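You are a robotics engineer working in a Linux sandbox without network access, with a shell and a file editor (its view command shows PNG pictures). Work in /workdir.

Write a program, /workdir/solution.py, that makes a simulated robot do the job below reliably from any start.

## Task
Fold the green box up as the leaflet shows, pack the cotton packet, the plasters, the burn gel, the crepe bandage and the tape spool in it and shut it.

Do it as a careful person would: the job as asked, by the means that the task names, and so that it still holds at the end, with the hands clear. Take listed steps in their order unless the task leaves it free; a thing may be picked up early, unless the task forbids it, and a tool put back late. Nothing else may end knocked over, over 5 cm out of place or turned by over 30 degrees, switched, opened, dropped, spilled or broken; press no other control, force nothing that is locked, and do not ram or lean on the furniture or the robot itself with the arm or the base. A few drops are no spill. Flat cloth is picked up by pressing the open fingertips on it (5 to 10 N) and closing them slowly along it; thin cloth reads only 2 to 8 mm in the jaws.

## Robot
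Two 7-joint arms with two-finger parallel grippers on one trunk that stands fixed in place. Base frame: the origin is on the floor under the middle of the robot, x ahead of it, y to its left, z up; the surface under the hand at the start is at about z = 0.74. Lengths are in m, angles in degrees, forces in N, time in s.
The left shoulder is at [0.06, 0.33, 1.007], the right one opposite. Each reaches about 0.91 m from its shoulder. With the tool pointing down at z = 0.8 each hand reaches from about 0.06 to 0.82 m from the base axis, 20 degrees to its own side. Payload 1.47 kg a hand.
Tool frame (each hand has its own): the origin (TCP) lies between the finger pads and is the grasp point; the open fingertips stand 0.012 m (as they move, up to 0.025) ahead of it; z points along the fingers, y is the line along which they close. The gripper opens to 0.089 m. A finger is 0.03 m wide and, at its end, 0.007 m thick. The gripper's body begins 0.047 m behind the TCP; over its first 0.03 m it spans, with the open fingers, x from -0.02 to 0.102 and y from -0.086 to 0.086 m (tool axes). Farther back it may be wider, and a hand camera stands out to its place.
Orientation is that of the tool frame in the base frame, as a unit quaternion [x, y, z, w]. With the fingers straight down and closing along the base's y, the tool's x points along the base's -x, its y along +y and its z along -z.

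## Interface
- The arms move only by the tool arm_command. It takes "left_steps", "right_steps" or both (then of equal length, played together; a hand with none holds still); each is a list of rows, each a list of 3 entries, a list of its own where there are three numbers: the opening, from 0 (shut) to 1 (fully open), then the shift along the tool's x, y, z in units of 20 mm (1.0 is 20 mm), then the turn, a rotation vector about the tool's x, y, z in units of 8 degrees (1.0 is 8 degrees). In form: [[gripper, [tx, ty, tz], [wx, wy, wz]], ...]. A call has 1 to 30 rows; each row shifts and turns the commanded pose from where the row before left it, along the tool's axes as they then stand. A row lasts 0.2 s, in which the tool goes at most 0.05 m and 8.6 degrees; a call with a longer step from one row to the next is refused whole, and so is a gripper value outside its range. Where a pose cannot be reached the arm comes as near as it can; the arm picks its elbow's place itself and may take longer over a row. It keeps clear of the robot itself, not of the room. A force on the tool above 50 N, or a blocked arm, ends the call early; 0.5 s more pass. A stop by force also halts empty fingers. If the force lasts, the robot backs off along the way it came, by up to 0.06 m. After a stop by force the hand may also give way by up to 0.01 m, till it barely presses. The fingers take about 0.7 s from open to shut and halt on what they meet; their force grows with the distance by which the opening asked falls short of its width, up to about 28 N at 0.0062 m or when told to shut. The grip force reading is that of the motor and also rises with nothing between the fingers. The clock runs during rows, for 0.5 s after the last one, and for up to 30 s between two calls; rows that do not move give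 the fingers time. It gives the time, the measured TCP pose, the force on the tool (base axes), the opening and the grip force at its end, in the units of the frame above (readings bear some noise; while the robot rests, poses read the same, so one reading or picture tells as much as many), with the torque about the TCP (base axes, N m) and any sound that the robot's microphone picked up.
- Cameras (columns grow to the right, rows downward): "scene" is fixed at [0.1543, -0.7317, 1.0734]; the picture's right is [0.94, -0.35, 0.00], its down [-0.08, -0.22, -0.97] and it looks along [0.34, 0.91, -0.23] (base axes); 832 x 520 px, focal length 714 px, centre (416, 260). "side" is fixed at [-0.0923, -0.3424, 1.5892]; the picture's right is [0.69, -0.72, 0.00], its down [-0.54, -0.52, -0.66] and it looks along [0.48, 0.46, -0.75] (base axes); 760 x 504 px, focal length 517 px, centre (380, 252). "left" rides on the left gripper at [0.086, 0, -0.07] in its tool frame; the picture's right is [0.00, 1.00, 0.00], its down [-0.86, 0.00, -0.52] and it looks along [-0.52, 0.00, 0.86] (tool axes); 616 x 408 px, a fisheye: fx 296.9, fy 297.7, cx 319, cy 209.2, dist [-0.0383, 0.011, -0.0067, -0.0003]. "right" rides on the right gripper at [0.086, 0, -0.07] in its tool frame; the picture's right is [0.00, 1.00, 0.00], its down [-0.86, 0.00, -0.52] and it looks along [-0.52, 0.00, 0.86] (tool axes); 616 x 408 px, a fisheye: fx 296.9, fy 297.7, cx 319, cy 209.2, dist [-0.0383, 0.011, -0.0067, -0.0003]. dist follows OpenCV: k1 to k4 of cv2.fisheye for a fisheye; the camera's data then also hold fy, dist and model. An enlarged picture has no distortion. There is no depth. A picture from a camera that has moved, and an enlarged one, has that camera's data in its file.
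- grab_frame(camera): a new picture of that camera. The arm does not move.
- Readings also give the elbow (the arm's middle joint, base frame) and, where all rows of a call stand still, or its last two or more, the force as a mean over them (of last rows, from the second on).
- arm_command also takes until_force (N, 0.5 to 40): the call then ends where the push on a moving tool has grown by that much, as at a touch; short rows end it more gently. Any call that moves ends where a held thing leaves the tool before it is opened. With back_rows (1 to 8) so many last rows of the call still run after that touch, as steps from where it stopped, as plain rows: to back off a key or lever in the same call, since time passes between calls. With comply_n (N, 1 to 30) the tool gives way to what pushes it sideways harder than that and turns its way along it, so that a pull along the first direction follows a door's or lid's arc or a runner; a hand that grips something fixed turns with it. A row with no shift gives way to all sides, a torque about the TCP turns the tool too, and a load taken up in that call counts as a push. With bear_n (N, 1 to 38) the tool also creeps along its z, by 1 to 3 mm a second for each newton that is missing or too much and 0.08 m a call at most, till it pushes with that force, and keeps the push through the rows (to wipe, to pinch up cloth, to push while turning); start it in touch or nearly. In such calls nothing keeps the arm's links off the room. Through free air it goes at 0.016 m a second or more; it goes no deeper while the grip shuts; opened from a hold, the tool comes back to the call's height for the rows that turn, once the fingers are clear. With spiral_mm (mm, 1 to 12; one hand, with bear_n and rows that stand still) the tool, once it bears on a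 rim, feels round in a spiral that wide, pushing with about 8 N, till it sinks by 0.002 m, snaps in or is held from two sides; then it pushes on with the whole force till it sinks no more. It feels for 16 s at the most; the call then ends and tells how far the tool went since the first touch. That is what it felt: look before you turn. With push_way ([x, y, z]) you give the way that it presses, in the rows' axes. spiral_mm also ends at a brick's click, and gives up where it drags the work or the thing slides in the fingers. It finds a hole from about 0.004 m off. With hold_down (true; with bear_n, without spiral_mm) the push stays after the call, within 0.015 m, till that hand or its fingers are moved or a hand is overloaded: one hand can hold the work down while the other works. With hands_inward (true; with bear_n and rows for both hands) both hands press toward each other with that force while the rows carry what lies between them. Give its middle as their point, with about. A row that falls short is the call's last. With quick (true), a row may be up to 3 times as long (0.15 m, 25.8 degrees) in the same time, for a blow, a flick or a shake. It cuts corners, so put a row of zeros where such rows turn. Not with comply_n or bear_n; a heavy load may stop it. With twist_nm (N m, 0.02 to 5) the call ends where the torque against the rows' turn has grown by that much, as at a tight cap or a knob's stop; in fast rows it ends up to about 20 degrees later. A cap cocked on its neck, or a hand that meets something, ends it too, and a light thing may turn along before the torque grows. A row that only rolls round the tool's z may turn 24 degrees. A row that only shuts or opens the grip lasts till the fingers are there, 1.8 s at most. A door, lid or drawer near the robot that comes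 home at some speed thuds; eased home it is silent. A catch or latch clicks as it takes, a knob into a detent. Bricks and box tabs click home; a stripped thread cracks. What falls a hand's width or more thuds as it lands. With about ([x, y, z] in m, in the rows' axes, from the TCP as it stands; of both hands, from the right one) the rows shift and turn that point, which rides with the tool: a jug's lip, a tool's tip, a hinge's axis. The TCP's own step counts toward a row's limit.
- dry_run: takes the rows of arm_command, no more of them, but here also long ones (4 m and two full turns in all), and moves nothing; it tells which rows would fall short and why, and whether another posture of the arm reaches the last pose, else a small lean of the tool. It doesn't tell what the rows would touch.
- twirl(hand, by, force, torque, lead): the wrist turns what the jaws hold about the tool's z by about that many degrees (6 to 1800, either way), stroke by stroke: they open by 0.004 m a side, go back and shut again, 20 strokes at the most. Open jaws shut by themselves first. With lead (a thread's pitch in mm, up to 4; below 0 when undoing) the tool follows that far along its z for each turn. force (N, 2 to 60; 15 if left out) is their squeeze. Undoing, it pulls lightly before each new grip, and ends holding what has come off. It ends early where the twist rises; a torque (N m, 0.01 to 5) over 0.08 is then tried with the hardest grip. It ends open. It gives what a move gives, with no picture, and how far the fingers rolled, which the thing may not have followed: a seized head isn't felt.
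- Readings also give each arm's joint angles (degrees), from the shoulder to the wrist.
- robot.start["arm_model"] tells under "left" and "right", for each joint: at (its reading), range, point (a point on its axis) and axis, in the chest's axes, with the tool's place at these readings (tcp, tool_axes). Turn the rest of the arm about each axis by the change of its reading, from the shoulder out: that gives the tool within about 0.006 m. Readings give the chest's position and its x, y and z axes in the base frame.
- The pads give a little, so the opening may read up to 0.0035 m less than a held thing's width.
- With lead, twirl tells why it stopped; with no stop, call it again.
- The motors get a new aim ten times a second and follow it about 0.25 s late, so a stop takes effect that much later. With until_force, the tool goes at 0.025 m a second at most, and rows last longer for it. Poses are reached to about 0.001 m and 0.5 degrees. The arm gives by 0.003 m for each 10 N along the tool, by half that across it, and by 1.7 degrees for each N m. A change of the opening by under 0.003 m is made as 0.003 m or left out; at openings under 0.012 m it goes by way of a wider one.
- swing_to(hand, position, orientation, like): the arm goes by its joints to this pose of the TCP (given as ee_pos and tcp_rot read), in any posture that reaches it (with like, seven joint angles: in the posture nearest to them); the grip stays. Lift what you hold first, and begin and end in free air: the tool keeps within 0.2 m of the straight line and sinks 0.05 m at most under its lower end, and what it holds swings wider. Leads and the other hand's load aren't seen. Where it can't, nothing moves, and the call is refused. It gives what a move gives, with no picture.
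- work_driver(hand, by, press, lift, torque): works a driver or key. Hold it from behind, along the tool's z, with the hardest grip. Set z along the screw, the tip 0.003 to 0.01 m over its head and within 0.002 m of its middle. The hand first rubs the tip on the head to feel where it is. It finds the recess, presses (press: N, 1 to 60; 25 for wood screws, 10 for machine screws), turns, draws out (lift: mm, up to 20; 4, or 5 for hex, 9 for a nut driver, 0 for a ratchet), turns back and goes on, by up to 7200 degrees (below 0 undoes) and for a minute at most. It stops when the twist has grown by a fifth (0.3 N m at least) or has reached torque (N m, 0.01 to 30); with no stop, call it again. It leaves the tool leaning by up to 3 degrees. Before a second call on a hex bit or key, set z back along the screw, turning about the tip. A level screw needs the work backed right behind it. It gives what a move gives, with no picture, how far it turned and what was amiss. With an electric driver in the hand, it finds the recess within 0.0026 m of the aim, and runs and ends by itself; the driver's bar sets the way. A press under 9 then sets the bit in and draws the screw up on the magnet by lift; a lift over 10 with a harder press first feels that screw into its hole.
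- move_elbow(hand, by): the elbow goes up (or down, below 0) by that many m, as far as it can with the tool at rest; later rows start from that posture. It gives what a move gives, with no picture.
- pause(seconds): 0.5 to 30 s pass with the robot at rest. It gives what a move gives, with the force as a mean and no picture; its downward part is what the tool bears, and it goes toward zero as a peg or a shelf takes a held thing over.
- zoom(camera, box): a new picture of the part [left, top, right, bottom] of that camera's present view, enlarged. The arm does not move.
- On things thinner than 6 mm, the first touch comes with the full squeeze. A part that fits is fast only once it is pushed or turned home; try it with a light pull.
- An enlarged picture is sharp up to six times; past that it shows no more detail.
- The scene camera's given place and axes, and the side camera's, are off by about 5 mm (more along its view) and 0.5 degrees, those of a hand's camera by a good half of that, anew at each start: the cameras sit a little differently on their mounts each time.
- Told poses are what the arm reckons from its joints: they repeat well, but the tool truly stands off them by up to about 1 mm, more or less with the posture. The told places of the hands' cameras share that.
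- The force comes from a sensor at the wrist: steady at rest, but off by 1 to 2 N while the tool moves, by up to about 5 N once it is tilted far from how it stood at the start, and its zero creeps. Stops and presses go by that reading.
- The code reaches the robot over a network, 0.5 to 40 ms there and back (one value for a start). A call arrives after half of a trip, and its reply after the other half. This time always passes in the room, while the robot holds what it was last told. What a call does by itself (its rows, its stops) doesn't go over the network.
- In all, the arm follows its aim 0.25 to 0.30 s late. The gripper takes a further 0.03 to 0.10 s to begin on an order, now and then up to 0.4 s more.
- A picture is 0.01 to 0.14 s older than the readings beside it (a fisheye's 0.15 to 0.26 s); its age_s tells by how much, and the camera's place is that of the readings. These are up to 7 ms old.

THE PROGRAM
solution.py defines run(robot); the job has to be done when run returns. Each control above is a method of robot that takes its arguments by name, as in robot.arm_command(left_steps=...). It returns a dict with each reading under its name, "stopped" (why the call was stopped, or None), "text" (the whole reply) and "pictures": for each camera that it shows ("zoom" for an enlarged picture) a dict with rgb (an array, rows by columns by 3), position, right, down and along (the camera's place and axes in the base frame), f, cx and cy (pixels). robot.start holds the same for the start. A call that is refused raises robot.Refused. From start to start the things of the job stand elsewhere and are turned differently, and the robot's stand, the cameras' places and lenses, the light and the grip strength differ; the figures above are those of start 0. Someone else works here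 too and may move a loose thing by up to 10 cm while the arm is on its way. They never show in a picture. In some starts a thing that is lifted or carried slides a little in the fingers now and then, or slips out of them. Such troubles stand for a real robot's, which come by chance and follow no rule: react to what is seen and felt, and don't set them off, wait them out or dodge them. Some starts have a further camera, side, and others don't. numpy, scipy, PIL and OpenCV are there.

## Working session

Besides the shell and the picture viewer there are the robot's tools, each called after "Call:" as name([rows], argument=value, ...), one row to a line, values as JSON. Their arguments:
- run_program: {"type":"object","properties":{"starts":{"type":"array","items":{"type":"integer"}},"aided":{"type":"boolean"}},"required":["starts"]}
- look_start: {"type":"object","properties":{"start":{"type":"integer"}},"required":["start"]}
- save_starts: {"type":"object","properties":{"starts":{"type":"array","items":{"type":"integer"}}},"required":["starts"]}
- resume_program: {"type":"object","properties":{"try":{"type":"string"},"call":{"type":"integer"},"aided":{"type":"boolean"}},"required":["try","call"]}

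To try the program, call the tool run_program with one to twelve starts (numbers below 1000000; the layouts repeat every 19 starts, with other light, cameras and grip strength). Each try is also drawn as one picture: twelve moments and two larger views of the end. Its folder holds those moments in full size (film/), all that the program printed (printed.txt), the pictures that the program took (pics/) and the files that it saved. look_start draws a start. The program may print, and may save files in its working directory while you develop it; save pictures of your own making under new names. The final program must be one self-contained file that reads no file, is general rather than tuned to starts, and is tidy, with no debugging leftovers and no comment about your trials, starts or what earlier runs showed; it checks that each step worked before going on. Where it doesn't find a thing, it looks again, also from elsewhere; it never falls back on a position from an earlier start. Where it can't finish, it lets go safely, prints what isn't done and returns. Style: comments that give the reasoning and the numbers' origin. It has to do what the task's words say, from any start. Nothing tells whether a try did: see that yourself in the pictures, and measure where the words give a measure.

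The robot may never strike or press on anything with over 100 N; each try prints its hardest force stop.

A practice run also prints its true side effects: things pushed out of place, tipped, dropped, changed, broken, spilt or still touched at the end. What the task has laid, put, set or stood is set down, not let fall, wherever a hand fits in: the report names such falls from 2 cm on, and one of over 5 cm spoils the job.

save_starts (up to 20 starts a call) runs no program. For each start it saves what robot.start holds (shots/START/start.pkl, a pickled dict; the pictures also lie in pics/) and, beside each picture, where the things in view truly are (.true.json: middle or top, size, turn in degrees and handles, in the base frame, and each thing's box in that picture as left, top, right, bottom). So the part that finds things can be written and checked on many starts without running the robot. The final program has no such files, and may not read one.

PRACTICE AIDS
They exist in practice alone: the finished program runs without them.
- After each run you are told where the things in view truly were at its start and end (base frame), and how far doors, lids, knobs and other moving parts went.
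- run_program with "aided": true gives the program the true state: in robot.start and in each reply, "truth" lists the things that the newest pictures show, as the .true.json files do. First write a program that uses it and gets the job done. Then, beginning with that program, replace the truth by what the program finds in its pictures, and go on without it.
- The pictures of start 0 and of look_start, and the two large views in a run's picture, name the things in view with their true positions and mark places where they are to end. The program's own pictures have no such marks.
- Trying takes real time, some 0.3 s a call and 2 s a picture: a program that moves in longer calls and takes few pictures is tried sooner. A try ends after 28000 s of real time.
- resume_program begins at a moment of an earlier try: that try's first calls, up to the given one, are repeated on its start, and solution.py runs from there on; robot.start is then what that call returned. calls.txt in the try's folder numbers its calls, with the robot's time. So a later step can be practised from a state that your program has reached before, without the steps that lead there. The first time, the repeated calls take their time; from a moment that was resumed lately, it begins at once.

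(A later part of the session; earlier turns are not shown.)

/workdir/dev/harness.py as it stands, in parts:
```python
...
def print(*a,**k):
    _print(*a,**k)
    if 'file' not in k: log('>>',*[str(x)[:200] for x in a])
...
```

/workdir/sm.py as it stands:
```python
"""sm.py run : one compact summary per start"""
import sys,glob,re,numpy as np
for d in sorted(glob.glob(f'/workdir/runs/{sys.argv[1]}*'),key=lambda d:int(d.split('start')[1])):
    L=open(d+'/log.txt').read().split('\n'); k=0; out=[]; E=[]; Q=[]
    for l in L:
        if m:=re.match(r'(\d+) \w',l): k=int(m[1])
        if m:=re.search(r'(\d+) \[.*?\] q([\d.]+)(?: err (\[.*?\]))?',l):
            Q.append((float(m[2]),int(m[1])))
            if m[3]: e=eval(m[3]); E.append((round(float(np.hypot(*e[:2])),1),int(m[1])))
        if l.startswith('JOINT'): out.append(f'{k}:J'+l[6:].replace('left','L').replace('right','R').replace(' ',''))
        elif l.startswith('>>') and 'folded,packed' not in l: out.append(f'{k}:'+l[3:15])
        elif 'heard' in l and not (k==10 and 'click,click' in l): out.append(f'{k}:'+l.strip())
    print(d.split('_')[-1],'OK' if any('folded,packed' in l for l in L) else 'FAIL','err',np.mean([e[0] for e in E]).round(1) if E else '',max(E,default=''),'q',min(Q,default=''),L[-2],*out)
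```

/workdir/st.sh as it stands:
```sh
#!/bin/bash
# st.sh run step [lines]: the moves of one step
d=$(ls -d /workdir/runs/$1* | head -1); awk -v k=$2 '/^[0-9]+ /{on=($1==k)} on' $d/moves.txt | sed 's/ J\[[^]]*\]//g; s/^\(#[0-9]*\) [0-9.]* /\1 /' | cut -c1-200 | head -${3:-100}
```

Call:
run_program(starts=[12,16,17,18,26,29,30,34], aided=true)

```text
start 12: the program ran to its end; ended at 825 s after 580 calls; force stops 0; side effects: none; picture: runs/093_start12/film.png
truly, at the start (base frame, m): green box middle [0.416, 0.166, 0.741], turned -76.0 degrees; cotton packet middle [0.456, -0.068, 0.761], turned -76.0 degrees; green box inside top [0.417, 0.167, 0.743], turned -76.0 degrees; plasters middle [0.384, -0.165, 0.759], turned -90.0 degrees; burn gel middle [0.271, -0.128, 0.76], turned -80.0 degrees; crepe bandage middle [0.466, -0.163, 0.761], turned -84.0 degrees; tape spool middle [0.359, -0.069, 0.758], turned -84.0 degrees; green box right side middle [0.446, 0.047, 0.741], turned to 0.0 degrees (shut 90.0, open 0.0); green box back wall middle [0.516, 0.192, 0.741], turned to -0.0 degrees (shut 90.0, open 0.0); green box right back ear middle [0.545, 0.072, 0.741], turned to 0.0 degrees (shut 90.0, open 0.0); green box front wall middle [0.315, 0.141, 0.741], turned to -0.0 degrees (shut 90.0, open 0.0); green box right front ear middle [0.346, 0.022, 0.741], turned to -0.0 degrees (shut 90.0, open 0.0); green box wall top middle [0.286, 0.134, 0.741], turned to -0.0 degrees (shut 90.0, open 0.0); green box left side middle [0.385, 0.286, 0.741], turned to 0.0 degrees (shut 90.0, open 0.0); green box inner wall middle [0.258, 0.126, 0.741], turned to -0.0 degrees (shut 90.0, open 0.0); green box lid middle [0.611, 0.216, 0.741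], turned to 0.0 degrees (shut 90.0, open 0.0)
truly, at the end (base frame, m): green box middle [0.392, 0.154, 0.741], turned -90.0 degrees; cotton packet middle [0.371, 0.208, 0.755], turned 180.0 degrees; green box inside top [0.393, 0.154, 0.743], turned -90.0 degrees; plasters middle [0.366, 0.092, 0.753], turned 179.0 degrees; burn gel middle [0.381, 0.147, 0.754], turned -171.0 degrees; crepe bandage middle [0.436, 0.202, 0.755], turned 17.0 degrees; tape spool middle [0.434, 0.106, 0.752], turned -15.0 degrees; green box left lid wing middle [0.396, 0.246, 0.774], turned to 90.1 degrees (shut 90.0, open 0.0); green box right lid wing middle [0.395, 0.062, 0.774], turned to 90.1 degrees (shut 90.0, open 0.0); green box left side middle [0.392, 0.25, 0.768], turned to 91.3 degrees (shut 90.0, open 0.0); green box right side middle [0.391, 0.058, 0.768], turned to 90.4 degrees (shut 90.0, open 0.0); green box left back ear middle [0.466, 0.22, 0.767], turned to 89.5 degrees (shut 90.0, open 0.0); green box right back ear middle [0.465, 0.087, 0.768], turned to 89.5 degrees (shut 90.0, open 0.0); goods board middle [0.369, -0.118, 0.744], turned -84.0 degrees; green box lid middle [0.399, 0.154, 0.794], turned to 92.7 degrees (shut 90.0, open 0.0); green box back wall middle [0.469, 0.154, 0.768], turned to 87.6 degrees (shut 90.0, open 0.0)
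truly, parts that move: green box right side turns from 90 (shut) to 0 (open) degrees: 0 at the start, 0 to 157.1 on the way, 90.4 at the end; green box back wall turns from 90 (shut) to 0 (open) degrees: -0 at the start, -0.4 to 87.6 on the way, 87.6 at the end; green box right back ear turns from 90 (shut) to 0 (open) degrees: 0 at the start, -66.2 to 167.6 on the way, 89.5 at the end; green box front wall turns from 90 (shut) to 0 (open) degrees: -0 at the start, -0 to 90.6 on the way, 89.5 at the end; green box right front ear turns from 90 (shut) to 0 (open) degrees: -0 at the start, -66.2 to 164.6 on the way, 89.6 at the end; green box wall top turns from 90 (shut) to 0 (open) degrees: -0 at the start, -0 to 97.6 on the way, 93.5 at the end; green box left side turns from 90 (shut) to 0 (open) degrees: 0 at the start, 0 to 158.1 on the way, 91.3 at the end; green box inner wall turns from 90 (shut) to 0 (open) degrees: -0 at the start, -1.6 to 110.7 on the way, 85.7 at the end
Not right yet: bringing the blank into reach.
Not right yet: bringing the blank into reach.
Not right yet: packing the plasters.
The box is folded, packed and shut.

start 16: the program ran to its end; ended at 797 s after 547 calls; force stops 0; side effects: none; picture: runs/093_start16/film.png
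truly, at the start (base frame, m): green box middle [0.388, 0.188, 0.741], turned -118.0 degrees; cotton packet middle [0.485, -0.068, 0.761], turned -78.0 degrees; green box inside top [0.39, 0.187, 0.743], turned -118.0 degrees; plasters middle [0.409, -0.163, 0.759], turned -92.0 degrees; burn gel middle [0.298, -0.122, 0.76], turned -82.0 degrees; crepe bandage middle [0.491, -0.164, 0.761], turned -86.0 degrees; tape spool middle [0.387, -0.067, 0.758], turned -86.0 degrees; goods board middle [0.396, -0.116, 0.744], turned -86.0 degrees; green box back wall middle [0.479, 0.139, 0.741], turned to -0.0 degrees (shut 90.0, open 0.0); green box right back ear middle [0.421, 0.031, 0.741], turned to 0.0 degrees (shut 90.0, open 0.0); green box right side middle [0.33, 0.079, 0.741], turned to 0.0 degrees (shut 90.0, open 0.0); green box lid middle [0.566, 0.093, 0.741], turned to -0.0 degrees (shut 90.0, open 0.0); green box left back ear middle [0.536, 0.248, 0.741], turned to 0.0 degrees (shut 90.0, open 0.0); green box left side middle [0.446, 0.297, 0.741], turned to -0.0 degrees (shut 90.0, open 0.0); green box right lid wing middle [0.516, -0.007, 0.741], turned to -0.0 degrees (shut 90.0, open 0.0); green box front wall middle [0.297, 0.236, 0.741], turned to -0.0 degrees (shut 90.0, open 0.0)
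truly, at the end (base frame, m): green box middle [0.391, 0.155, 0.741], turned -90.0 degrees; cotton packet middle [0.371, 0.21, 0.755], turned 180.0 degrees; green box inside top [0.393, 0.155, 0.743], turned -90.0 degrees; plasters middle [0.367, 0.094, 0.753], turned 179.0 degrees; burn gel middle [0.382, 0.149, 0.754], turned -171.0 degrees; crepe bandage middle [0.439, 0.205, 0.755], turned 18.0 degrees; tape spool middle [0.399, 0.03, 0.749], turned 4.0 degrees; green box left lid wing middle [0.557, 0.247, 0.836], turned to 90.2 degrees (shut 90.0, open 0.0); green box right lid wing middle [0.556, 0.064, 0.836], turned to 92.9 degrees (shut 90.0, open 0.0); green box left side middle [0.392, 0.251, 0.768], turned to 91.3 degrees (shut 90.0, open 0.0); green box left back ear middle [0.466, 0.222, 0.767], turned to 88.6 degrees (shut 90.0, open 0.0); green box lid flap middle [0.622, 0.155, 0.884], turned to 54.8 degrees (shut 90.0, open 0.0); green box right side middle [0.391, 0.059, 0.768], turned to 90.9 degrees (shut 90.0, open 0.0); green box lid middle [0.566, 0.155, 0.818], turned to -0.4 degrees (shut 90.0, open 0.0); green box right back ear middle [0.465, 0.088, 0.768], turned to 89.0 degrees (shut 90.0, open 0.0); green box left front ear middle [0.318, 0.222, 0.767], turned to 89.6 degrees (shut 90.0, open 0.0)
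truly, parts that move: green box back wall turns from 90 (shut) to 0 (open) degrees: -0 at the start, -0 to 41.3 on the way, 38.3 at the end; green box right back ear turns from 90 (shut) to 0 (open) degrees: 0 at the start, -68.1 to 166.5 on the way, 89 at the end; green box right side turns from 90 (shut) to 0 (open) degrees: 0 at the start, 0 to 157.7 on the way, 90.9 at the end; green box lid turns from 90 (shut) to 0 (open) degrees: -0 at the start, -0.4 to 0.1 on the way, -0.4 at the end; green box left back ear turns from 90 (shut) to 0 (open) degrees: 0 at the start, -63.2 to 165.4 on the way, 88.6 at the end; green box left side turns from 90 (shut) to 0 (open) degrees: -0 at the start, -0 to 156.2 on the way, 91.3 at the end; green box right lid wing turns from 90 (shut) to 0 (open) degrees: -0 at the start, -0 to 155.8 on the way, 92.9 at the end; green box front wall turns from 90 (shut) to 0 (open) degrees: -0 at the start, -0 to 90.6 on the way, 89.5 at the end
Trouble with packing the tape spool: it slipped out of the fingers
Trouble with packing the tape spool: it is no longer where it was
Trouble with packing the tape spool: it is no longer where it was
Trouble with packing the tape spool: it is no longer where it was
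Stopped: packing the tape spool failed. Not done: packing the tape spool; checking the packed goods; shutting the lid.

start 17: the program ran to its end; ended at 754 s after 514 calls; force stops 0; side effects: none; picture: runs/093_start17/film.png
truly, at the start (base frame, m): green box middle [0.406, 0.213, 0.741], turned -92.0 degrees; cotton packet middle [0.473, -0.077, 0.761], turned -86.0 degrees; green box inside top [0.408, 0.213, 0.743], turned -92.0 degrees; plasters middle [0.385, -0.161, 0.759], turned -100.0 degrees; burn gel middle [0.28, -0.105, 0.76], turned -90.0 degrees; crepe bandage middle [0.466, -0.173, 0.761], turned -94.0 degrees; tape spool middle [0.377, -0.062, 0.758], turned -94.0 degrees; goods board middle [0.378, -0.112, 0.744], turned -94.0 degrees; green box front wall middle [0.303, 0.217, 0.741], turned to -0.0 degrees (shut 90.0, open 0.0); green box back wall middle [0.509, 0.21, 0.741], turned to -0.0 degrees (shut 90.0, open 0.0); green box left side middle [0.41, 0.336, 0.741], turned to 0.0 degrees (shut 90.0, open 0.0); green box wall top middle [0.273, 0.218, 0.741], turned to -0.0 degrees (shut 90.0, open 0.0); green box right side middle [0.402, 0.09, 0.741], turned to 0.0 degrees (shut 90.0, open 0.0); green box left front ear middle [0.308, 0.34, 0.741], turned to -0.0 degrees (shut 90.0, open 0.0); green box left back ear middle [0.513, 0.333, 0.741], turned to 0.0 degrees (shut 90.0, open 0.0); green box inner wall middle [0.244, 0.219, 0.741], turned to -0.0 degrees (shut 90.0, open 0.0)
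truly, at the end (base frame, m): green box middle [0.391, 0.154, 0.741], turned -90.0 degrees; cotton packet middle [0.37, 0.209, 0.755], turned 179.0 degrees; green box inside top [0.393, 0.154, 0.743], turned -90.0 degrees; plasters middle [0.366, 0.092, 0.753], turned 180.0 degrees; burn gel middle [0.379, 0.147, 0.754], turned -170.0 degrees; crepe bandage middle [0.436, 0.203, 0.755], turned 7.0 degrees; tape spool middle [0.434, 0.107, 0.752], turned -25.0 degrees; green box right lid wing middle [0.395, 0.063, 0.775], turned to 91.3 degrees (shut 90.0, open 0.0); green box left lid wing middle [0.396, 0.246, 0.775], turned to 89.5 degrees (shut 90.0, open 0.0); green box right side middle [0.391, 0.058, 0.768], turned to 90.7 degrees (shut 90.0, open 0.0); green box left side middle [0.392, 0.25, 0.768], turned to 91.3 degrees (shut 90.0, open 0.0); green box right back ear middle [0.465, 0.087, 0.768], turned to 89.5 degrees (shut 90.0, open 0.0); green box left back ear middle [0.465, 0.22, 0.767], turned to 89.5 degrees (shut 90.0, open 0.0); goods board middle [0.378, -0.112, 0.744], turned -94.0 degrees; green box lid middle [0.399, 0.154, 0.795], turned to 92.2 degrees (shut 90.0, open 0.0); green box back wall middle [0.469, 0.154, 0.768], turned to 87.6 degrees (shut 90.0, open 0.0)
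truly, parts that move: green box front wall turns from 90 (shut) to 0 (open) degrees: -0 at the start, -0 to 90.6 on the way, 89.5 at the end; green box back wall turns from 90 (shut) to 0 (open) degrees: -0 at the start, -0.1 to 87.6 on the way, 87.6 at the end; green box left side turns from 90 (shut) to 0 (open) degrees: 0 at the start, 0 to 157.7 on the way, 91.3 at the end; green box wall top turns from 90 (shut) to 0 (open) degrees: -0 at the start, -0 to 97.7 on the way, 93.5 at the end; green box right side turns from 90 (shut) to 0 (open) degrees: 0 at the start, 0 to 157.8 on the way, 90.7 at the end; green box left front ear turns from 90 (shut) to 0 (open) degrees: -0 at the start, -68.2 to 164.4 on the way, 89.6 at the end; green box left back ear turns from 90 (shut) to 0 (open) degrees: 0 at the start, -68.2 to 165.1 on the way, 89.5 at the end; green box inner wall turns from 90 (shut) to 0 (open) degrees: -0 at the start, -0.8 to 110.4 on the way, 85.7 at the end
The box is folded, packed and shut.

start 18: the program ran to its end; ended at 834 s after 566 calls; force stops 0; side effects: none; picture: runs/093_start18/film.png
truly, at the start (base frame, m): green box middle [0.443, 0.185, 0.741], turned -101.0 degrees; cotton packet middle [0.452, -0.088, 0.761], turned -78.0 degrees; green box inside top [0.444, 0.184, 0.743], turned -101.0 degrees; plasters middle [0.378, -0.184, 0.759], turned -92.0 degrees; burn gel middle [0.266, -0.145, 0.76], turned -82.0 degrees; crepe bandage middle [0.46, -0.184, 0.761], turned -86.0 degrees; tape spool middle [0.355, -0.088, 0.758], turned -86.0 degrees; green box right side middle [0.42, 0.064, 0.741], turned to 0.0 degrees (shut 90.0, open 0.0); green box back wall middle [0.544, 0.165, 0.741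], turned to -0.0 degrees (shut 90.0, open 0.0); green box right back ear middle [0.52, 0.045, 0.741], turned to 0.0 degrees (shut 90.0, open 0.0); green box front wall middle [0.341, 0.204, 0.741], turned to -0.0 degrees (shut 90.0, open 0.0); green box right front ear middle [0.319, 0.083, 0.741], turned to -0.0 degrees (shut 90.0, open 0.0); green box wall top middle [0.312, 0.21, 0.741], turned to -0.0 degrees (shut 90.0, open 0.0); green box left side middle [0.466, 0.306, 0.741], turned to 0.0 degrees (shut 90.0, open 0.0); green box inner wall middle [0.283, 0.215, 0.741], turned to -0.0 degrees (shut 90.0, open 0.0); green box lid middle [0.64, 0.147, 0.741], turned to 0.0 degrees (shut 90.0, open 0.0)
truly, at the end (base frame, m): green box middle [0.394, 0.158, 0.741], turned -91.0 degrees; cotton packet middle [0.372, 0.211, 0.755], turned 180.0 degrees; green box inside top [0.395, 0.157, 0.743], turned -91.0 degrees; plasters middle [0.372, 0.095, 0.753], turned 179.0 degrees; burn gel middle [0.384, 0.151, 0.754], turned -171.0 degrees; crepe bandage middle [0.445, 0.205, 0.755], turned 17.0 degrees; tape spool middle [0.437, 0.109, 0.752], turned -16.0 degrees; green box left lid wing middle [0.399, 0.25, 0.773], turned to 89.7 degrees (shut 90.0, open 0.0); green box right lid wing middle [0.396, 0.066, 0.773], turned to 90.8 degrees (shut 90.0, open 0.0); green box left side middle [0.395, 0.253, 0.768], turned to 91.4 degrees (shut 90.0, open 0.0); green box left back ear middle [0.468, 0.223, 0.767], turned to 89.5 degrees (shut 90.0, open 0.0); green box right side middle [0.392, 0.061, 0.768], turned to 90.6 degrees (shut 90.0, open 0.0); green box right back ear middle [0.466, 0.09, 0.768], turned to 89.5 degrees (shut 90.0, open 0.0); goods board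 middle [0.364, -0.137, 0.744], turned -86.0 degrees; green box lid middle [0.401, 0.157, 0.794], turned to 93.0 degrees (shut 90.0, open 0.0); green box back wall middle [0.471, 0.156, 0.768], turned to 87.6 degrees (shut 90.0, open 0.0)
truly, parts that move: green box right side turns from 90 (shut) to 0 (open) degrees: 0 at the start, 0 to 157.9 on the way, 90.6 at the end; green box back wall turns from 90 (shut) to 0 (open) degrees: -0 at the start, -0.1 to 87.6 on the way, 87.6 at the end; green box right back ear turns from 90 (shut) to 0 (open) degrees: 0 at the start, -68.8 to 167.1 on the way, 89.5 at the end; green box front wall turns from 90 (shut) to 0 (open) degrees: -0 at the start, -0 to 90.6 on the way, 89.5 at the end; green box right front ear turns from 90 (shut) to 0 (open) degrees: -0 at the start, -68.8 to 163.2 on the way, 89.6 at the end; green box wall top turns from 90 (shut) to 0 (open) degrees: -0 at the start, -0 to 97.6 on the way, 93.5 at the end; green box left side turns from 90 (shut) to 0 (open) degrees: 0 at the start, 0 to 158.2 on the way, 91.4 at the end; green box inner wall turns from 90 (shut) to 0 (open) degrees: -0 at the start, -1.6 to 109.9 on the way, 85.8 at the end
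Not right yet: packing the crepe bandage.
Trouble with packing the crepe bandage: the fingers find no room beside it
The box is folded, packed and shut.

start 26: the program ran to its end; ended at 756 s after 518 calls; force stops 0; side effects: none; picture: runs/093_start26/film.png
truly, at the start (base frame, m): green box middle [0.374, 0.158, 0.741], turned -100.0 degrees; cotton packet middle [0.473, -0.076, 0.761], turned -88.0 degrees; green box inside top [0.376, 0.158, 0.743], turned -100.0 degrees; plasters middle [0.382, -0.158, 0.759], turned -102.0 degrees; burn gel middle [0.279, -0.1, 0.76], turned -92.0 degrees; crepe bandage middle [0.463, -0.172, 0.761], turned -96.0 degrees; tape spool middle [0.377, -0.059, 0.758], turned -96.0 degrees; green box back wall middle [0.476, 0.141, 0.741], turned to -0.0 degrees (shut 90.0, open 0.0); green box left side middle [0.395, 0.28, 0.741], turned to 0.0 degrees (shut 90.0, open 0.0); green box left back ear middle [0.496, 0.262, 0.741], turned to 0.0 degrees (shut 90.0, open 0.0); green box front wall middle [0.272, 0.176, 0.741], turned to -0.0 degrees (shut 90.0, open 0.0); goods board middle [0.377, -0.109, 0.744], turned -96.0 degrees; green box lid middle [0.572, 0.124, 0.741], turned to 0.0 degrees (shut 90.0, open 0.0); green box right side middle [0.353, 0.037, 0.741], turned to 0.0 degrees (shut 90.0, open 0.0); green box left front ear middle [0.294, 0.297, 0.741], turned to -0.0 degrees (shut 90.0, open 0.0); green box right back ear middle [0.454, 0.02, 0.741], turned to 0.0 degrees (shut 90.0, open 0.0)
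truly, at the end (base frame, m): green box middle [0.392, 0.155, 0.741], turned -90.0 degrees; cotton packet middle [0.371, 0.21, 0.755], turned 180.0 degrees; green box inside top [0.393, 0.155, 0.743], turned -90.0 degrees; plasters middle [0.368, 0.093, 0.753], turned 180.0 degrees; burn gel middle [0.38, 0.149, 0.754], turned -170.0 degrees; crepe bandage middle [0.438, 0.204, 0.755], turned 6.0 degrees; tape spool middle [0.435, 0.108, 0.752], turned -26.0 degrees; green box left lid wing middle [0.396, 0.247, 0.773], turned to 90.5 degrees (shut 90.0, open 0.0); green box left side middle [0.392, 0.251, 0.768], turned to 91.3 degrees (shut 90.0, open 0.0); green box right lid wing middle [0.396, 0.063, 0.773], turned to 89.6 degrees (shut 90.0, open 0.0); green box left back ear middle [0.465, 0.222, 0.767], turned to 89.5 degrees (shut 90.0, open 0.0); green box right side middle [0.392, 0.059, 0.768], turned to 91.1 degrees (shut 90.0, open 0.0); green box right back ear middle [0.465, 0.089, 0.767], turned to 89.5 degrees (shut 90.0, open 0.0); goods board middle [0.377, -0.109, 0.744], turned -96.0 degrees; green box lid middle [0.399, 0.155, 0.793], turned to 93.5 degrees (shut 90.0, open 0.0); green box back wall middle [0.469, 0.155, 0.768], turned to 87.7 degrees (shut 90.0, open 0.0)
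truly, parts that move: green box back wall turns from 90 (shut) to 0 (open) degrees: -0 at the start, -0.2 to 87.7 on the way, 87.7 at the end; green box left side turns from 90 (shut) to 0 (open) degrees: 0 at the start, 0 to 156.7 on the way, 91.3 at the end; green box left back ear turns from 90 (shut) to 0 (open) degrees: 0 at the start, -64.7 to 165 on the way, 89.5 at the end; green box front wall turns from 90 (shut) to 0 (open) degrees: -0 at the start, -0 to 90.6 on the way, 89.5 at the end; green box lid turns from 90 (shut) to 0 (open) degrees: 0 at the start, -0.6 to 93.5 on the way, 93.5 at the end; green box right side turns from 90 (shut) to 0 (open) degrees: 0 at the start, 0 to 157 on the way, 91.1 at the end; green box left front ear turns from 90 (shut) to 0 (open) degrees: -0 at the start, -64.7 to 163.2 on the way, 89.6 at the end; green box right back ear turns from 90 (shut) to 0 (open) degrees: 0 at the start, -65.8 to 168.1 on the way, 89.5 at the end
The box is folded, packed and shut.

start 29: the program ran to its end; ended at 944 s after 642 calls; force stops 1, the hardest at 50 N; side effects: none; picture: runs/093_start29/film.png
truly, at the start (base frame, m): green box middle [0.422, 0.195, 0.741], turned -94.0 degrees; cotton packet middle [0.523, -0.044, 0.761], turned -83.0 degrees; green box inside top [0.423, 0.195, 0.743], turned -94.0 degrees; plasters middle [0.441, -0.133, 0.759], turned -97.0 degrees; burn gel middle [0.333, -0.084, 0.76], turned -87.0 degrees; crepe bandage middle [0.522, -0.14, 0.761], turned -91.0 degrees; tape spool middle [0.427, -0.035, 0.758], turned -91.0 degrees; green box front wall middle [0.319, 0.203, 0.741], turned to -0.0 degrees (shut 90.0, open 0.0); green box left side middle [0.431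, 0.318, 0.741], turned to 0.0 degrees (shut 90.0, open 0.0); green box back wall middle [0.525, 0.188, 0.741], turned to -0.0 degrees (shut 90.0, open 0.0); green box wall top middle [0.289, 0.205, 0.741], turned to -0.0 degrees (shut 90.0, open 0.0); goods board middle [0.431, -0.085, 0.744], turned -91.0 degrees; green box left front ear middle [0.328, 0.326, 0.741], turned to -0.0 degrees (shut 90.0, open 0.0); green box right side middle [0.413, 0.073, 0.741], turned to 0.0 degrees (shut 90.0, open 0.0); green box inner wall middle [0.26, 0.207, 0.741], turned to -0.0 degrees (shut 90.0, open 0.0); green box left back ear middle [0.533, 0.311, 0.741], turned to 0.0 degrees (shut 90.0, open 0.0)
truly, at the end (base frame, m): green box middle [0.393, 0.155, 0.741], turned -90.0 degrees; cotton packet middle [0.373, 0.209, 0.755], turned 180.0 degrees; green box inside top [0.394, 0.155, 0.743], turned -90.0 degrees; plasters middle [0.367, 0.093, 0.753], turned 180.0 degrees; burn gel middle [0.381, 0.151, 0.754], turned -170.0 degrees; crepe bandage middle [0.444, 0.205, 0.755], turned 10.0 degrees; tape spool middle [0.435, 0.107, 0.752], turned 19.0 degrees; goods board middle [0.431, -0.085, 0.744], turned -91.0 degrees; green box left lid wing middle [0.397, 0.247, 0.774], turned to 89.7 degrees (shut 90.0, open 0.0); green box right lid wing middle [0.396, 0.064, 0.774], turned to 91.4 degrees (shut 90.0, open 0.0); green box right side middle [0.392, 0.059, 0.768], turned to 91.1 degrees (shut 90.0, open 0.0); green box left side middle [0.393, 0.251, 0.768], turned to 91.4 degrees (shut 90.0, open 0.0); green box right back ear middle [0.466, 0.088, 0.767], turned to 89.5 degrees (shut 90.0, open 0.0); green box left back ear middle [0.466, 0.222, 0.767],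 turned to 89.5 degrees (shut 90.0, open 0.0); green box lid middle [0.4, 0.155, 0.794], turned to 92.5 degrees (shut 90.0, open 0.0); green box back wall middle [0.47, 0.155, 0.768], turned to 87.6 degrees (shut 90.0, open 0.0)
truly, parts that move: green box front wall turns from 90 (shut) to 0 (open) degrees: -0 at the start, -0 to 90.6 on the way, 89.5 at the end; green box left side turns from 90 (shut) to 0 (open) degrees: 0 at the start, 0 to 157.8 on the way, 91.4 at the end; green box back wall turns from 90 (shut) to 0 (open) degrees: -0 at the start, -0.1 to 87.6 on the way, 87.6 at the end; green box wall top turns from 90 (shut) to 0 (open) degrees: -0 at the start, -0 to 97.7 on the way, 93.5 at the end; green box left front ear turns from 90 (shut) to 0 (open) degrees: -0 at the start, -68.4 to 164.2 on the way, 89.6 at the end; green box right side turns from 90 (shut) to 0 (open) degrees: 0 at the start, 0 to 158.2 on the way, 91.1 at the end; green box inner wall turns from 90 (shut) to 0 (open) degrees: -0 at the start, -0.8 to 110.8 on the way, 85.8 at the end; green box left back ear turns from 90 (shut) to 0 (open) degrees: 0 at the start, -68.4 to 166.9 on the way, 89.5 at the end
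Trouble with raising the left side: stopped in row 13 (right hand): the force on the tool passed its limit at 50 N (the readings are from after the stop); the commanded pose is now the measured one
Trouble with raising the left side: the box has been moved
Not right yet: packing the crepe bandage.
Trouble with packing the crepe bandage: the fingers find no room beside it
Trouble with packing the tape spool: it slipped out of the fingers
The box is folded, packed and shut.

start 30: the program ran to its end; ended at 777 s after 527 calls; force stops 0; side effects: none; picture: runs/093_start30/film.png
truly, at the start (base frame, m): green box middle [0.443, 0.16, 0.741], turned -105.0 degrees; cotton packet middle [0.522, -0.071, 0.761], turned -76.0 degrees; green box inside top [0.444, 0.16, 0.743], turned -105.0 degrees; plasters middle [0.449, -0.169, 0.759], turned -90.0 degrees; burn gel middle [0.337, -0.131, 0.76], turned -80.0 degrees; crepe bandage middle [0.531, -0.167, 0.761], turned -84.0 degrees; tape spool middle [0.425, -0.073, 0.758], turned -84.0 degrees; goods board middle [0.434, -0.122, 0.744], turned -84.0 degrees; green box back wall middle [0.542, 0.133, 0.741], turned to -0.0 degrees (shut 90.0, open 0.0); green box right side middle [0.41, 0.041, 0.741], turned to 0.0 degrees (shut 90.0, open 0.0); green box front wall middle [0.343, 0.188, 0.741], turned to -0.0 degrees (shut 90.0, open 0.0); green box right back ear middle [0.509, 0.014, 0.741], turned to 0.0 degrees (shut 90.0, open 0.0); green box wall top middle [0.314, 0.196, 0.741], turned to -0.0 degrees (shut 90.0, open 0.0); green box left side middle [0.476, 0.279, 0.741], turned to 0.0 degrees (shut 90.0, open 0.0); green box right front ear middle [0.311, 0.069, 0.741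], turned to -0.0 degrees (shut 90.0, open 0.0); green box inner wall middle [0.286, 0.203, 0.741], turned to -0.0 degrees (shut 90.0, open 0.0)
truly, at the end (base frame, m): green box middle [0.393, 0.154, 0.741], turned -90.0 degrees; cotton packet middle [0.371, 0.208, 0.755], turned -180.0 degrees; plasters middle [0.367, 0.092, 0.753], turned 179.0 degrees; burn gel middle [0.381, 0.148, 0.754], turned -171.0 degrees; crepe bandage middle [0.438, 0.202, 0.755], turned 17.0 degrees; tape spool middle [0.436, 0.106, 0.752], turned -15.0 degrees; green box left lid wing middle [0.398, 0.247, 0.774], turned to 89.4 degrees (shut 90.0, open 0.0); green box right lid wing middle [0.396, 0.062, 0.774], turned to 89.8 degrees (shut 90.0, open 0.0); green box right side middle [0.392, 0.058, 0.768], turned to 90.4 degrees (shut 90.0, open 0.0); green box left side middle [0.394, 0.25, 0.768], turned to 91.3 degrees (shut 90.0, open 0.0); goods board middle [0.434, -0.122, 0.744], turned -84.0 degrees; green box left back ear middle [0.467, 0.22, 0.767], turned to 89.5 degrees (shut 90.0, open 0.0); green box lid middle [0.4, 0.154, 0.795], turned to 92.3 degrees (shut 90.0, open 0.0); green box back wall middle [0.471, 0.154, 0.768], turned to 87.6 degrees (shut 90.0, open 0.0); green box right front ear middle [0.319, 0.088, 0.768], turned to 89.6 degrees (shut 90.0, open 0.0); green box left front ear middle [0.32, 0.221, 0.767], turned to 89.6 degrees (shut 90.0, open 0.0)
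truly, parts that move: green box back wall turns from 90 (shut) to 0 (open) degrees: -0 at the start, -0.1 to 87.6 on the way, 87.6 at the end; green box right side turns from 90 (shut) to 0 (open) degrees: 0 at the start, 0 to 158.4 on the way, 90.4 at the end; green box front wall turns from 90 (shut) to 0 (open) degrees: -0 at the start, -0 to 90.6 on the way, 89.5 at the end; green box right back ear turns from 90 (shut) to 0 (open) degrees: 0 at the start, -70.4 to 166.9 on the way, 89.5 at the end; green box wall top turns from 90 (shut) to 0 (open) degrees: -0 at the start, -0 to 97.5 on the way, 93.6 at the end; green box left side turns from 90 (shut) to 0 (open) degrees: 0 at the start, 0 to 154.7 on the way, 91.3 at the end; green box right front ear turns from 90 (shut) to 0 (open) degrees: -0 at the start, -70.5 to 164.4 on the way, 89.6 at the end; green box inner wall turns from 90 (shut) to 0 (open) degrees: -0 at the start, -0.5 to 110 on the way, 85.6 at the end
The box is folded, packed and shut.

start 34: the program ran to its end; ended at 357 s after 263 calls; force stops 1, the hardest at 52 N; side effects: none; picture: runs/093_start34/film.png
truly, at the start (base frame, m): green box middle [0.367, 0.153, 0.741], turned -87.0 degrees; cotton packet middle [0.504, -0.051, 0.761], turned -73.0 degrees; green box inside top [0.368, 0.153, 0.743], turned -87.0 degrees; plasters middle [0.437, -0.152, 0.759], turned -87.0 degrees; burn gel middle [0.323, -0.121, 0.76], turned -77.0 degrees; crepe bandage middle [0.519, -0.146, 0.761], turned -81.0 degrees; tape spool middle [0.407, -0.058, 0.758], turned -81.0 degrees; green box back wall middle [0.47, 0.159, 0.741], turned to -0.0 degrees (shut 90.0, open 0.0); green box right back ear middle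 [0.477, 0.037, 0.741], turned to 0.0 degrees (shut 90.0, open 0.0); green box left back ear middle [0.462, 0.282, 0.741], turned to 0.0 degrees (shut 90.0, open 0.0); green box lid middle [0.568, 0.165, 0.741], turned to 0.0 degrees (shut 90.0, open 0.0); goods board middle [0.42, -0.106, 0.744], turned -81.0 degrees; green box right side middle [0.374, 0.03, 0.741], turned to 0.0 degrees (shut 90.0, open 0.0); green box left side middle [0.359, 0.276, 0.741], turned to 0.0 degrees (shut 90.0, open 0.0); green box front wall middle [0.264, 0.147, 0.741], turned to -0.0 degrees (shut 90.0, open 0.0); green box right lid wing middle [0.578, 0.054, 0.741], turned to 0.0 degrees (shut 90.0, open 0.0)
truly, at the end (base frame, m): green box middle [0.479, 0.177, 0.742], turned -96.0 degrees; cotton packet middle [0.504, -0.051, 0.761], turned -73.0 degrees; green box inside top [0.481, 0.176, 0.743], turned -96.0 degrees; plasters middle [0.437, -0.152, 0.759], turned -87.0 degrees; burn gel middle [0.323, -0.121, 0.76], turned -77.0 degrees; crepe bandage middle [0.519, -0.146, 0.761], turned -81.0 degrees; tape spool middle [0.407, -0.058, 0.758], turned -81.0 degrees; green box wall top middle [0.406, 0.185, 0.795], turned to 78.3 degrees (shut 90.0, open 0.0); green box left front ear middle [0.413, 0.251, 0.768], turned to 89.6 degrees (shut 90.0, open 0.0); green box left side middle [0.49, 0.272, 0.768], turned to 91.0 degrees (shut 90.0, open 0.0); green box inner wall middle [0.41, 0.184, 0.77], turned to 100.8 degrees (shut 90.0, open 0.0); green box front wall middle [0.403, 0.185, 0.768], turned to 89.6 degrees (shut 90.0, open 0.0); green box right side middle [0.469, 0.081, 0.768], turned to 91.4 degrees (shut 90.0, open 0.0); goods board middle [0.42, -0.106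, 0.744], turned -81.0 degrees; green box right back ear middle [0.562, 0.053, 0.768], turned to -38.3 degrees (shut 90.0, open 0.0); green box left back ear middle [0.589, 0.277, 0.768], turned to -31.6 degrees (shut 90.0, open 0.0)
truly, parts that move: green box back wall turns from 90 (shut) to 0 (open) degrees: -0 at the start, -0 to 0.1 on the way, 0 at the end; green box right back ear turns from 90 (shut) to 0 (open) degrees: 0 at the start, -68.3 to 0 on the way, -38.3 at the end; green box left back ear turns from 90 (shut) to 0 (open) degrees: 0 at the start, -65.2 to 0 on the way, -31.6 at the end; green box lid turns from 90 (shut) to 0 (open) degrees: 0 at the start, 0 to 0 on the way, -0 at the end; green box right side turns from 90 (shut) to 0 (open) degrees: 0 at the start, 0 to 157.8 on the way, 91.4 at the end; green box left side turns from 90 (shut) to 0 (open) degrees: 0 at the start, 0 to 156.8 on the way, 91 at the end; green box front wall turns from 90 (shut) to 0 (open) degrees: -0 at the start, -0 to 90.6 on the way, 89.6 at the end; green box right lid wing turns from 90 (shut) to 0 (open) degrees: 0 at the start, 0 to 0 on the way, 0 at the end
Not right yet: locking the inner wall.
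Not right yet: locking the inner wall.
Trouble with locking the inner wall: stopped in row 5 (left hand): the force on the tool passed its limit at 52 N (the readings are from after the stop); the commanded pose is now the measured one
Trouble with locking the inner wall: the box has been moved
Stopped: locking the inner wall failed. Not done: locking the inner wall; bringing the back into reach; folding in the left back ear; folding in the right back ear; folding the back wall; raising the left wing; raising the right wing; creasing the flap; setting the tray down; packing the cotton packet; packing the plasters; making room for the burn gel; packing the burn gel; packing the crepe bandage; packing the tape spool; checking the packed goods; shutting the lid.
```

```bash
cd /workdir; python3 sm.py 093
```

```text
start12 OK err 0.7 (1.7, 544) q (0.8, 206) end 580 real 1064 1:Not right ye 1:Not right ye 20:Not right ye 26:J564R[164,-40,-107,158,24,-37,14]
start16 FAIL err 1.0 (3.1, 477) q (0.82, 167) end 547 real 966 24:Trouble with 24:Trouble with 24:Trouble with 24:Trouble with 24:Stopped: pac
start17 OK err 1.1 (1.9, 218) q (0.79, 168) end 514 real 972 26:J498R[166,-36,-110,159,18,-35,20]
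start18 OK err 1.1 (2.5, 528) q (0.79, 167) end 565 real 1025 23:Not right ye 23:Trouble with 26:J548R[165,-40,-107,158,24,-37,14]
start26 OK err 1.0 (1.8, 207) q (0.8, 162) end 518 real 969 26:J500R[165,-37,-110,159,18,-35,19]
start29 OK err 1.1 (2.3, 369) q (0.71, 97) end 641 real 1175 2:Trouble with 2:Trouble with 23:Not right ye 23:Trouble with 24:Trouble with
start30 OK err 1.3 (2.8, 296) q (0.79, 491) end 527 real 994 26:J511R[163,-41,-106,158,26,-37,10]
start34 FAIL err 0.8 (1.6, 31) q (0.79, 166) end 263 real 463 10:Not right ye 10:Not right ye 10:Trouble with 10:Trouble with 10:Stopped: loc
```

```bash
cd /workdir && ./st.sh 093_start34 10 48; echo; ./st.sh 093_start30 10 48
```

```text
10 locking the inner wall #183 t252
#184 L [-169.5,-0.4,133.9] F [0.1,-0.2,0.2] g64.3/0.0 R [54.9,-25,134] F [0,-0.3,-0.2] g0.0/22.9 
  look 187 [443,178,-7] q0.94 err [0,0,-0.3]
#188 L [-169.5,0.6,90.8] F [0.1,0,0.2] g64.3/0.0 R [55.6,-25.7,19.7] F [0,0.1,0.5] g0.0/22.8 
#189 R [56.5,-23.9,5.2] F [-2,-3.1,12.3] g0.0/22.6 box [444,179,0,-7] 
#190 R [56.5,-23.8,5.1] F [-2.5,-3.6,19.4] g0.0/22.5 
#191 R [56.5,-23.8,5] F [-2,-2,23.7] g0.0/23.0 
#192 R [56.6,-23.9,5] F [-1,-1.2,26] g0.0/22.5 
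#193 L [-66.6,0.5,17.8] F [2.6,-0.9,3] g32.6/1.0 other [-1,-0.5,26.1] FW=89 WT=98 IW=56 
#194 L [-70.2,0.9,18.4] F [-8.4,0.2,6.4] g17.3/27.1 other [-0.2,-0.1,25.2] WT=71 IW=101 LFE=92 RFE=92 
#195 L [-71.5,1.2,18.3] F [-3.2,0,3.3] g9.9/27.6 other [0.7,0.2,25.1] WT=67 IW=113 
#196 L [-71.6,0.8,18.4] F [5.4,-0.2,-0.2] g9.2/27.7 other [0,-0.2,25.6] 
#197 L [-74.8,0.1,18.9] F [8.1,-1.5,-3.8] g16.7/4.2 other [-0.5,-0.7,25.9] WT=70 IW=107 
#198 L [-74,-0.1,13.9] F [4.5,0.9,3.8] g16.3/2.9 other [-0.5,-0.7,26.2] 
#199 L [-71.7,0.5,15.2] F [0.1,-0.1,0] g26.5/0.0 other [-0.5,-0.7,26.2] 
#200 L [-70.9,1.3,65.8] F [0.3,0.1,0] g26.5/0.0 other [-0.5,-0.5,26] 
#201 L [-70.9,1.4,61.6] F [0.1,0.2,0] g0.0/20.8 other [-0.5,-0.6,25.6] 
#202 L [-69.2,1.3,56.4] F [-17.9,6.1,38.8] g0.0/21.8 other [0.6,0.2,24.9] 
#203 L [-69,1.5,81.2] F [0.4,0,0.2] g0.0/21.3 other [-0.2,-0.4,25.8] FW=52 WT=49 IW=61 LFE=88 RFE=88 
#204 R [57.1,-24.1,30.2] F [-0.1,-0.2,-0.4] g0.0/22.2 
#205 L [-68.7,1.8,90.4] F [0.3,0.1,0] g0.0/20.5 R [57.3,-24.3,90.8] F [0.1,0.2,0] g0.0/23.1 
  look 208 [444,178,-7] q0.93 err [-0.1,-0.3,0.1] WT=51(49) IW=61(61)
>> Not right yet: locking the inner wall.
#209 L [-115,0.4,98.2] F [-0.2,0.2,0.1] g63.9/0.0 R [55.2,-24.9,97.6] F [0,0,0] g0.0/22.3 
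  look 212 [444,178,-7] q0.94 err [-0.1,-0.3,0.1]
#213 L [-115.5,-0.1,60.2] F [-0.1,-0.1,0.2] g63.9/0.0 R [55.5,-25.5,19.6] F [0,-0.1,0.3] g0.0/22.9 
#214 R [56.4,-24,5.4] F [-2.9,-3.8,12.7] g0.0/22.6 
#215 R [56.4,-24,5.3] F [-2.2,-1.5,18.9] g0.0/22.6 
#216 R [56.5,-24,5.2] F [-2.8,-4.1,24.6] g0.0/22.2 
#217 R [56.4,-24,5.3] F [0.3,1.2,24.7] g0.0/22.5 
#218 L [-69.7,0.4,19.6] F [-10.8,4.1,13.8] g44.5/17.2 other [3.7,-0.1,23.7] FW=91 WT=78 IW=88 LFE=92 RFE=92 box [450,179,0,-8] 
#219 L [-69.6,0.4,19.4] F [-10.1,4.2,14.9] g44.5/17.5 other [3.5,0.1,23.7] 
#220 L [-69.9,0.4,19.8] F [-10.2,1.5,11.2] g43.9/17.5 other [3.6,-0.1,23.9] 
#221 L [-70.4,0.1,19.7] F [-3.3,0.6,5.1] g40.5/13.0 other [3.5,-0.4,24] WT=72 IW=98 
#222 L [-72.6,0.2,19.2] F [-1.5,1.2,4.2] g33.7/16.3 other [3.3,-0.3,24] IW=110 
#223 L [-75.7,-0.5,18.8] F [6.2,-1.3,0] g33.7/16.9 other [0.2,-1.1,25.2] LFE=90 RFE=90 box [447,179,0,-7] 
#224 L [-75.6,-0.6,17.9] F [1.1,2.6,11] g34.0/15.8 other [0.6,-1.1,25] WT=79 IW=102 
#225 L [-75.6,-0.7,17.7] F [-9.5,-0.7,8.8] g34.0/16.3 other [0.7,-1,24.6] 
   heard 225 click,click
#226 L [-73.2,-0.1,65] F [-0.1,0.3,-0.1] g35.4/13.2 box [443,181,0,-7] row 2 (left hand): the held thing left the tool; the comman
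#227 R [54.4,-22.4,5.5] F [-2.6,-0.4,27.9] g0.0/22.2 
#228 L [-72.8,-0.4,66.6] F [-0.4,0,0.1] g35.7/14.0 other [-2.4,-0.2,28.3] 
#229 L [-73.1,-0.5,92.1] F [-0.2,0,-0.2] g35.7/12.9 other [-2.1,-0.3,27.8] 
#230 R [53.8,-22.3,28.4] F [0.2,0.1,-0.5] g0.0/23.1 
#231 L [-72.8,-0.5,91.6] F [0.1,0,-0.1] g35.7/12.0 R [54.1,-21.9,88.8] F [-0.5,0.1,0] g0.0/23.1 
  look 234 [443,181,-6] q0.97 err [0.3,0.1,0.5] FW=88(90) WT=92(78) IW=87(101)
>> Not right yet: locking the inner wall.
#235 L [-88.4,0.6,89.9] F [0.1,0,-0.4] g36.0/12.4 R [54.6,-25.1,88.3] F [-0.1,-0.2,-0.5] g0.0/22.5 

10 locking the inner wall #182 t256
#183 L [-168.7,0.3,133.1] F [-0.1,-0.1,-0.4] g64.1/0.1 R [54.7,-24.7,133.1] F [0.3,-0.4,0] g0.0/23.0 
  look 186 [443,179,-8] q0.92 err [0.1,1,0.3] RBE=-35(-39)
#187 L [-167.6,0,89.9] F [0.1,0,0.2] g64.1/0.0 R [55.6,-25.1,20.7] F [-0.3,0.4,0.4] g0.0/22.8 
#188 R [56.1,-24.2,5.8] F [-2.4,-2.5,11.3] g0.0/22.3 
#189 R [56.3,-24.2,5.5] F [-2.6,-3.4,19.1] g0.0/22.6 
#190 R [56.2,-24.2,5.6] F [-1.9,-2.1,24.3] g0.0/22.8 
#191 R [56.3,-24.2,5.5] F [-0.4,-0.8,26.5] g0.0/22.6 
#192 L [-62.8,-0.4,19.8] F [2.2,0.4,3.2] g35.6/2.0 other [-1.2,-1,26.6] FW=88 WT=97 IW=49 
#193 L [-65.8,-0.3,18.2] F [1.3,0.2,1.5] g32.4/2.0 other [-1,-0.9,3.1] IW=55 row 1 (left hand): the held thing left the tool; the comman
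#194 R [55.7,-24.4,5.3] F [-3.9,-4.5,30.3] g0.0/22.5 
#195 L [-67.3,-0.3,17] F [1.8,0.8,3.9] g32.0/0.6 other [-3.5,-4.4,30.2] 
#196 L [-73.2,0.7,17] F [-11.3,3.2,8.8] g12.2/27.8 other [-1.7,-3.4,29.4] WT=71 IW=109 box [445,179,0,-8] 
#197 L [-72.1,0.6,16.6] F [-4.4,1.6,5.1] g10.1/27.4 other [-1.3,-3.1,29] 
#198 L [-71.8,0.7,16.7] F [3.8,0.9,0.3] g9.4/28.3 other [-2,-3.5,29.5] 
#199 L [-75.7,0.1,16.6] F [6.3,0.4,-2.9] g16.6/3.1 other [-2.2,-3.2,29.5] WT=76 IW=104 
#200 L [-75.2,-0.3,11.3] F [3.3,0.1,2.4] g15.5/2.0 other [-1.7,-3,29.4] WT=80 IW=100 
   heard 200 click,click
#201 L [-72,-0.1,13.3] F [-0.1,0.2,0.1] g25.6/0.0 other [-1.7,-2.6,29.3] 
#202 L [-70.2,0.7,65.2] F [0.3,0.1,0.4] g25.6/0.0 other [-1.8,-2.6,29.4] 
#203 L [-71.1,0.4,61] F [-0.1,0.1,0.2] g0.0/22.7 other [-1.7,-3,29.4] 
#204 L [-68.1,1.2,54.6] F [-12.2,6.2,30.5] g0.0/21.9 other [-0.7,-2.1,28.5] WT=94 IW=85 
#205 L [-67.7,1.9,78.4] F [-0.1,0.1,0.2] g0.0/22.3 other [-1.2,-2.2,28.5] 
#206 R [58.6,-23.4,29.2] F [-0.3,0.8,-0.6] g0.0/22.6 
#207 L [-67.2,2.1,89.7] F [0.1,0.3,0.3] g0.0/22.2 R [57.6,-23.7,89.6] F [-0.1,0.2,-0.3] g0.0/22.4 
  look 210 [446,180,-7] q0.99 err [0.7,0,0.6] FW=90(90) WT=92(94) IW=87(85) RFE=89(90) RBE=-42(-39)
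```

```bash
cd /workdir && cat > t/rf.py <<'E'
import sys,glob,re
for d in sorted(sum((glob.glob(f'/workdir/runs/{a}*') for a in sys.argv[1:]),[])):
    on=False; out=[]; go=False
    for l in open(d+'/moves.txt'):
        if m:=re.match(r'(\d+) ',l): on=m[1]=='10'
        if not on: continue
        if 'click' in l: out.append('CLICK'+str(l.count('click')))
        if m:=re.match(r'#\d+ [\d.]+ L \[(-[67]\d[\d.]*),[-\d.]+,([\d.]+)\] F \[([-\d.]+),[-\d.]+,([-\d.]+)\] g([\d.]+)',l):
            if float(m[2])<58 and (abs(float(m[3]))+abs(float(m[4]))>1):
                w=re.search(r'WT=(\d+)',l)
                out.append(f'[{float(m[1]):.0f},{float(m[2]):.0f} F{float(m[3]):.0f},{float(m[4]):.0f} g{float(m[5]):.0f}'+(f' W{w[1]}' if w else '')+']')
        if l.startswith('>>'): out.append(l[:12]); break
    print(d[14:],*out)
E
python3 t/rf.py 083 093
```

```text
083_start10 [-67,18 F2,4 g30 W98] [-71,18 F-11,10 g15 W68] [-72,18 F-3,2 g10] [-71,18 F3,2 g9] [-75,18 F6,-4 g17 W74] [-75,13 F4,2 g16 W79] [-69,55 F-12,31 g0 W94] CLICK2
083_start11 [-67,16 F2,3 g33 W98] [-69,18 F-5,8 g19 W73] [-71,17 F-1,2 g10 W69] [-71,17 F6,0 g9] [-75,16 F6,-3 g16 W76] [-75,12 F5,3 g16 W80] [-68,55 F-11,28 g0 W94] CLICK2
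083_start12 [-62,22 F1,4 g40 W97] [-67,17 F3,3 g33] [-69,18 F-7,8 g20 W74] [-72,18 F-4,5 g10 W69] [-72,18 F2,2 g9] [-76,18 F6,-3 g17 W76] [-76,12 F4,2 g16 W80] [-68,55 F-12,31 g0 W94] CLICK2
083_start13 [-67,17 F2,4 g32 W98] [-72,18 F-11,7 g12 W72] [-71,18 F-3,3 g10] [-72,18 F3,-0 g9] [-76,18 F6,-2 g16 W75] [-76,13 F3,2 g16 W79] [-69,55 F-11,28 g0 W93] CLICK2
083_start14 [-63,20 F2,4 g36 W98] [-67,17 F2,4 g32] [-73,18 F-12,10 g12 W72] [-72,17 F-5,5 g10] [-72,17 F4,1 g9] [-76,17 F6,-2 g16 W76] [-76,12 F4,3 g16 W80] CLICK2 [-70,55 F-12,29 g0 W93]
083_start15 [-67,18 F2,4 g32 W98] [-73,18 F-14,10 g12 W72] [-72,18 F-3,3 g10] [-72,18 F3,0 g9] [-76,19 F6,-4 g16 W75] [-76,13 F3,2 g16 W80] CLICK2 [-69,54 F-13,31 g0 W94]
083_start6 [-66,18 F2,2 g33 W97] [-68,16 F3,2 g32] [-71,16 F-11,11 g18 W71] [-72,16 F-4,5 g10] [-72,16 F4,2 g9] [-76,15 F8,-4 g17 W77] [-76,11 F5,3 g16 W80] CLICK2 [-69,55 F-12,29 g0 W94]
083_start7 [-67,18 F4,1 g31 W98] [-71,18 F-8,6 g17 W71] [-72,18 F-3,2 g10] [-72,18 F4,-2 g9 W69] [-77,19 F6,-4 g17 W73] [-76,14 F3,2 g16 W78] [-70,55 F-12,29 g0 W92] CLICK2
093_start12 [-64,19 F1,3 g36 W97] [-66,17 F2,3 g31] [-69,17 F-7,8 g22 W78] [-72,17 F-7,9 g10 W69] [-72,17 F1,0 g9] [-77,17 F6,-3 g16 W75] [-76,12 F4,2 g16 W80] [-69,55 F-12,28 g0 W94] CLICK2
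093_start16 [-67,18 F2,4 g33 W98] [-73,18 F-11,7 g12 W72] [-72,18 F-2,2 g10 W68] [-72,18 F5,0 g9] [-76,19 F6,-2 g16 W73] [-75,14 F4,3 g15 W78] [-70,55 F-12,30 g0 W92] CLICK2
093_start17 [-66,17 F2,4 g32 W98] [-72,17 F-14,12 g12 W70] [-71,17 F-5,6 g10] [-71,17 F5,0 g9] [-75,17 F5,-3 g16 W74] [-75,11 F3,2 g15 W78] [-68,55 F-12,30 g0 W94] CLICK2
093_start18 [-63,20 F2,3 g37 W97] [-66,17 F3,3 g33] [-71,18 F-10,9 g16 W69] [-71,17 F-3,2 g10] [-71,17 F3,-0 g9] [-75,18 F5,-0 g16 W76] [-75,12 F4,2 g16 W80] [-67,55 F-11,29 g0 W94] CLICK2
093_start26 [-61,22 F1,2 g38 W97] [-66,18 F0,1 g33] [-67,17 F2,4 g32] [-71,17 F-11,10 g19 W72] [-73,17 F-8,8 g10 W69] [-73,17 F1,0 g9] [-77,17 F6,-3 g16 W76] [-76,12 F3,2 g16 W81] CLICK2 [-70,55 F-14,33 g0 W94]
093_start29 [-67,17 F2,4 g32 W98] [-68,18 F-10,14 g21 W77] [-71,18 F-10,15 g10 W69] [-72,18 F7,-0 g9] [-75,18 F5,-1 g15 W74] [-75,12 F4,2 g15 W78] [-68,55 F-12,29 g0 W94] CLICK2
093_start30 [-63,20 F2,3 g36 W97] [-66,18 F1,2 g32] [-67,17 F2,4 g32] [-73,17 F-11,9 g12 W71] [-72,17 F-4,5 g10] [-72,17 F4,0 g9] [-76,17 F6,-3 g17 W76] [-75,11 F3,2 g16 W80] CLICK2 [-68,55 F-12,30 g0 W94]
093_start34 [-67,18 F3,3 g33 W98] [-70,18 F-8,6 g17 W71] [-72,18 F-3,3 g10 W67] [-72,18 F5,-0 g9] [-75,19 F8,-4 g17 W70] [-74,14 F4,4 g16] [-69,56 F-18,39 g0] >> Not right
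```

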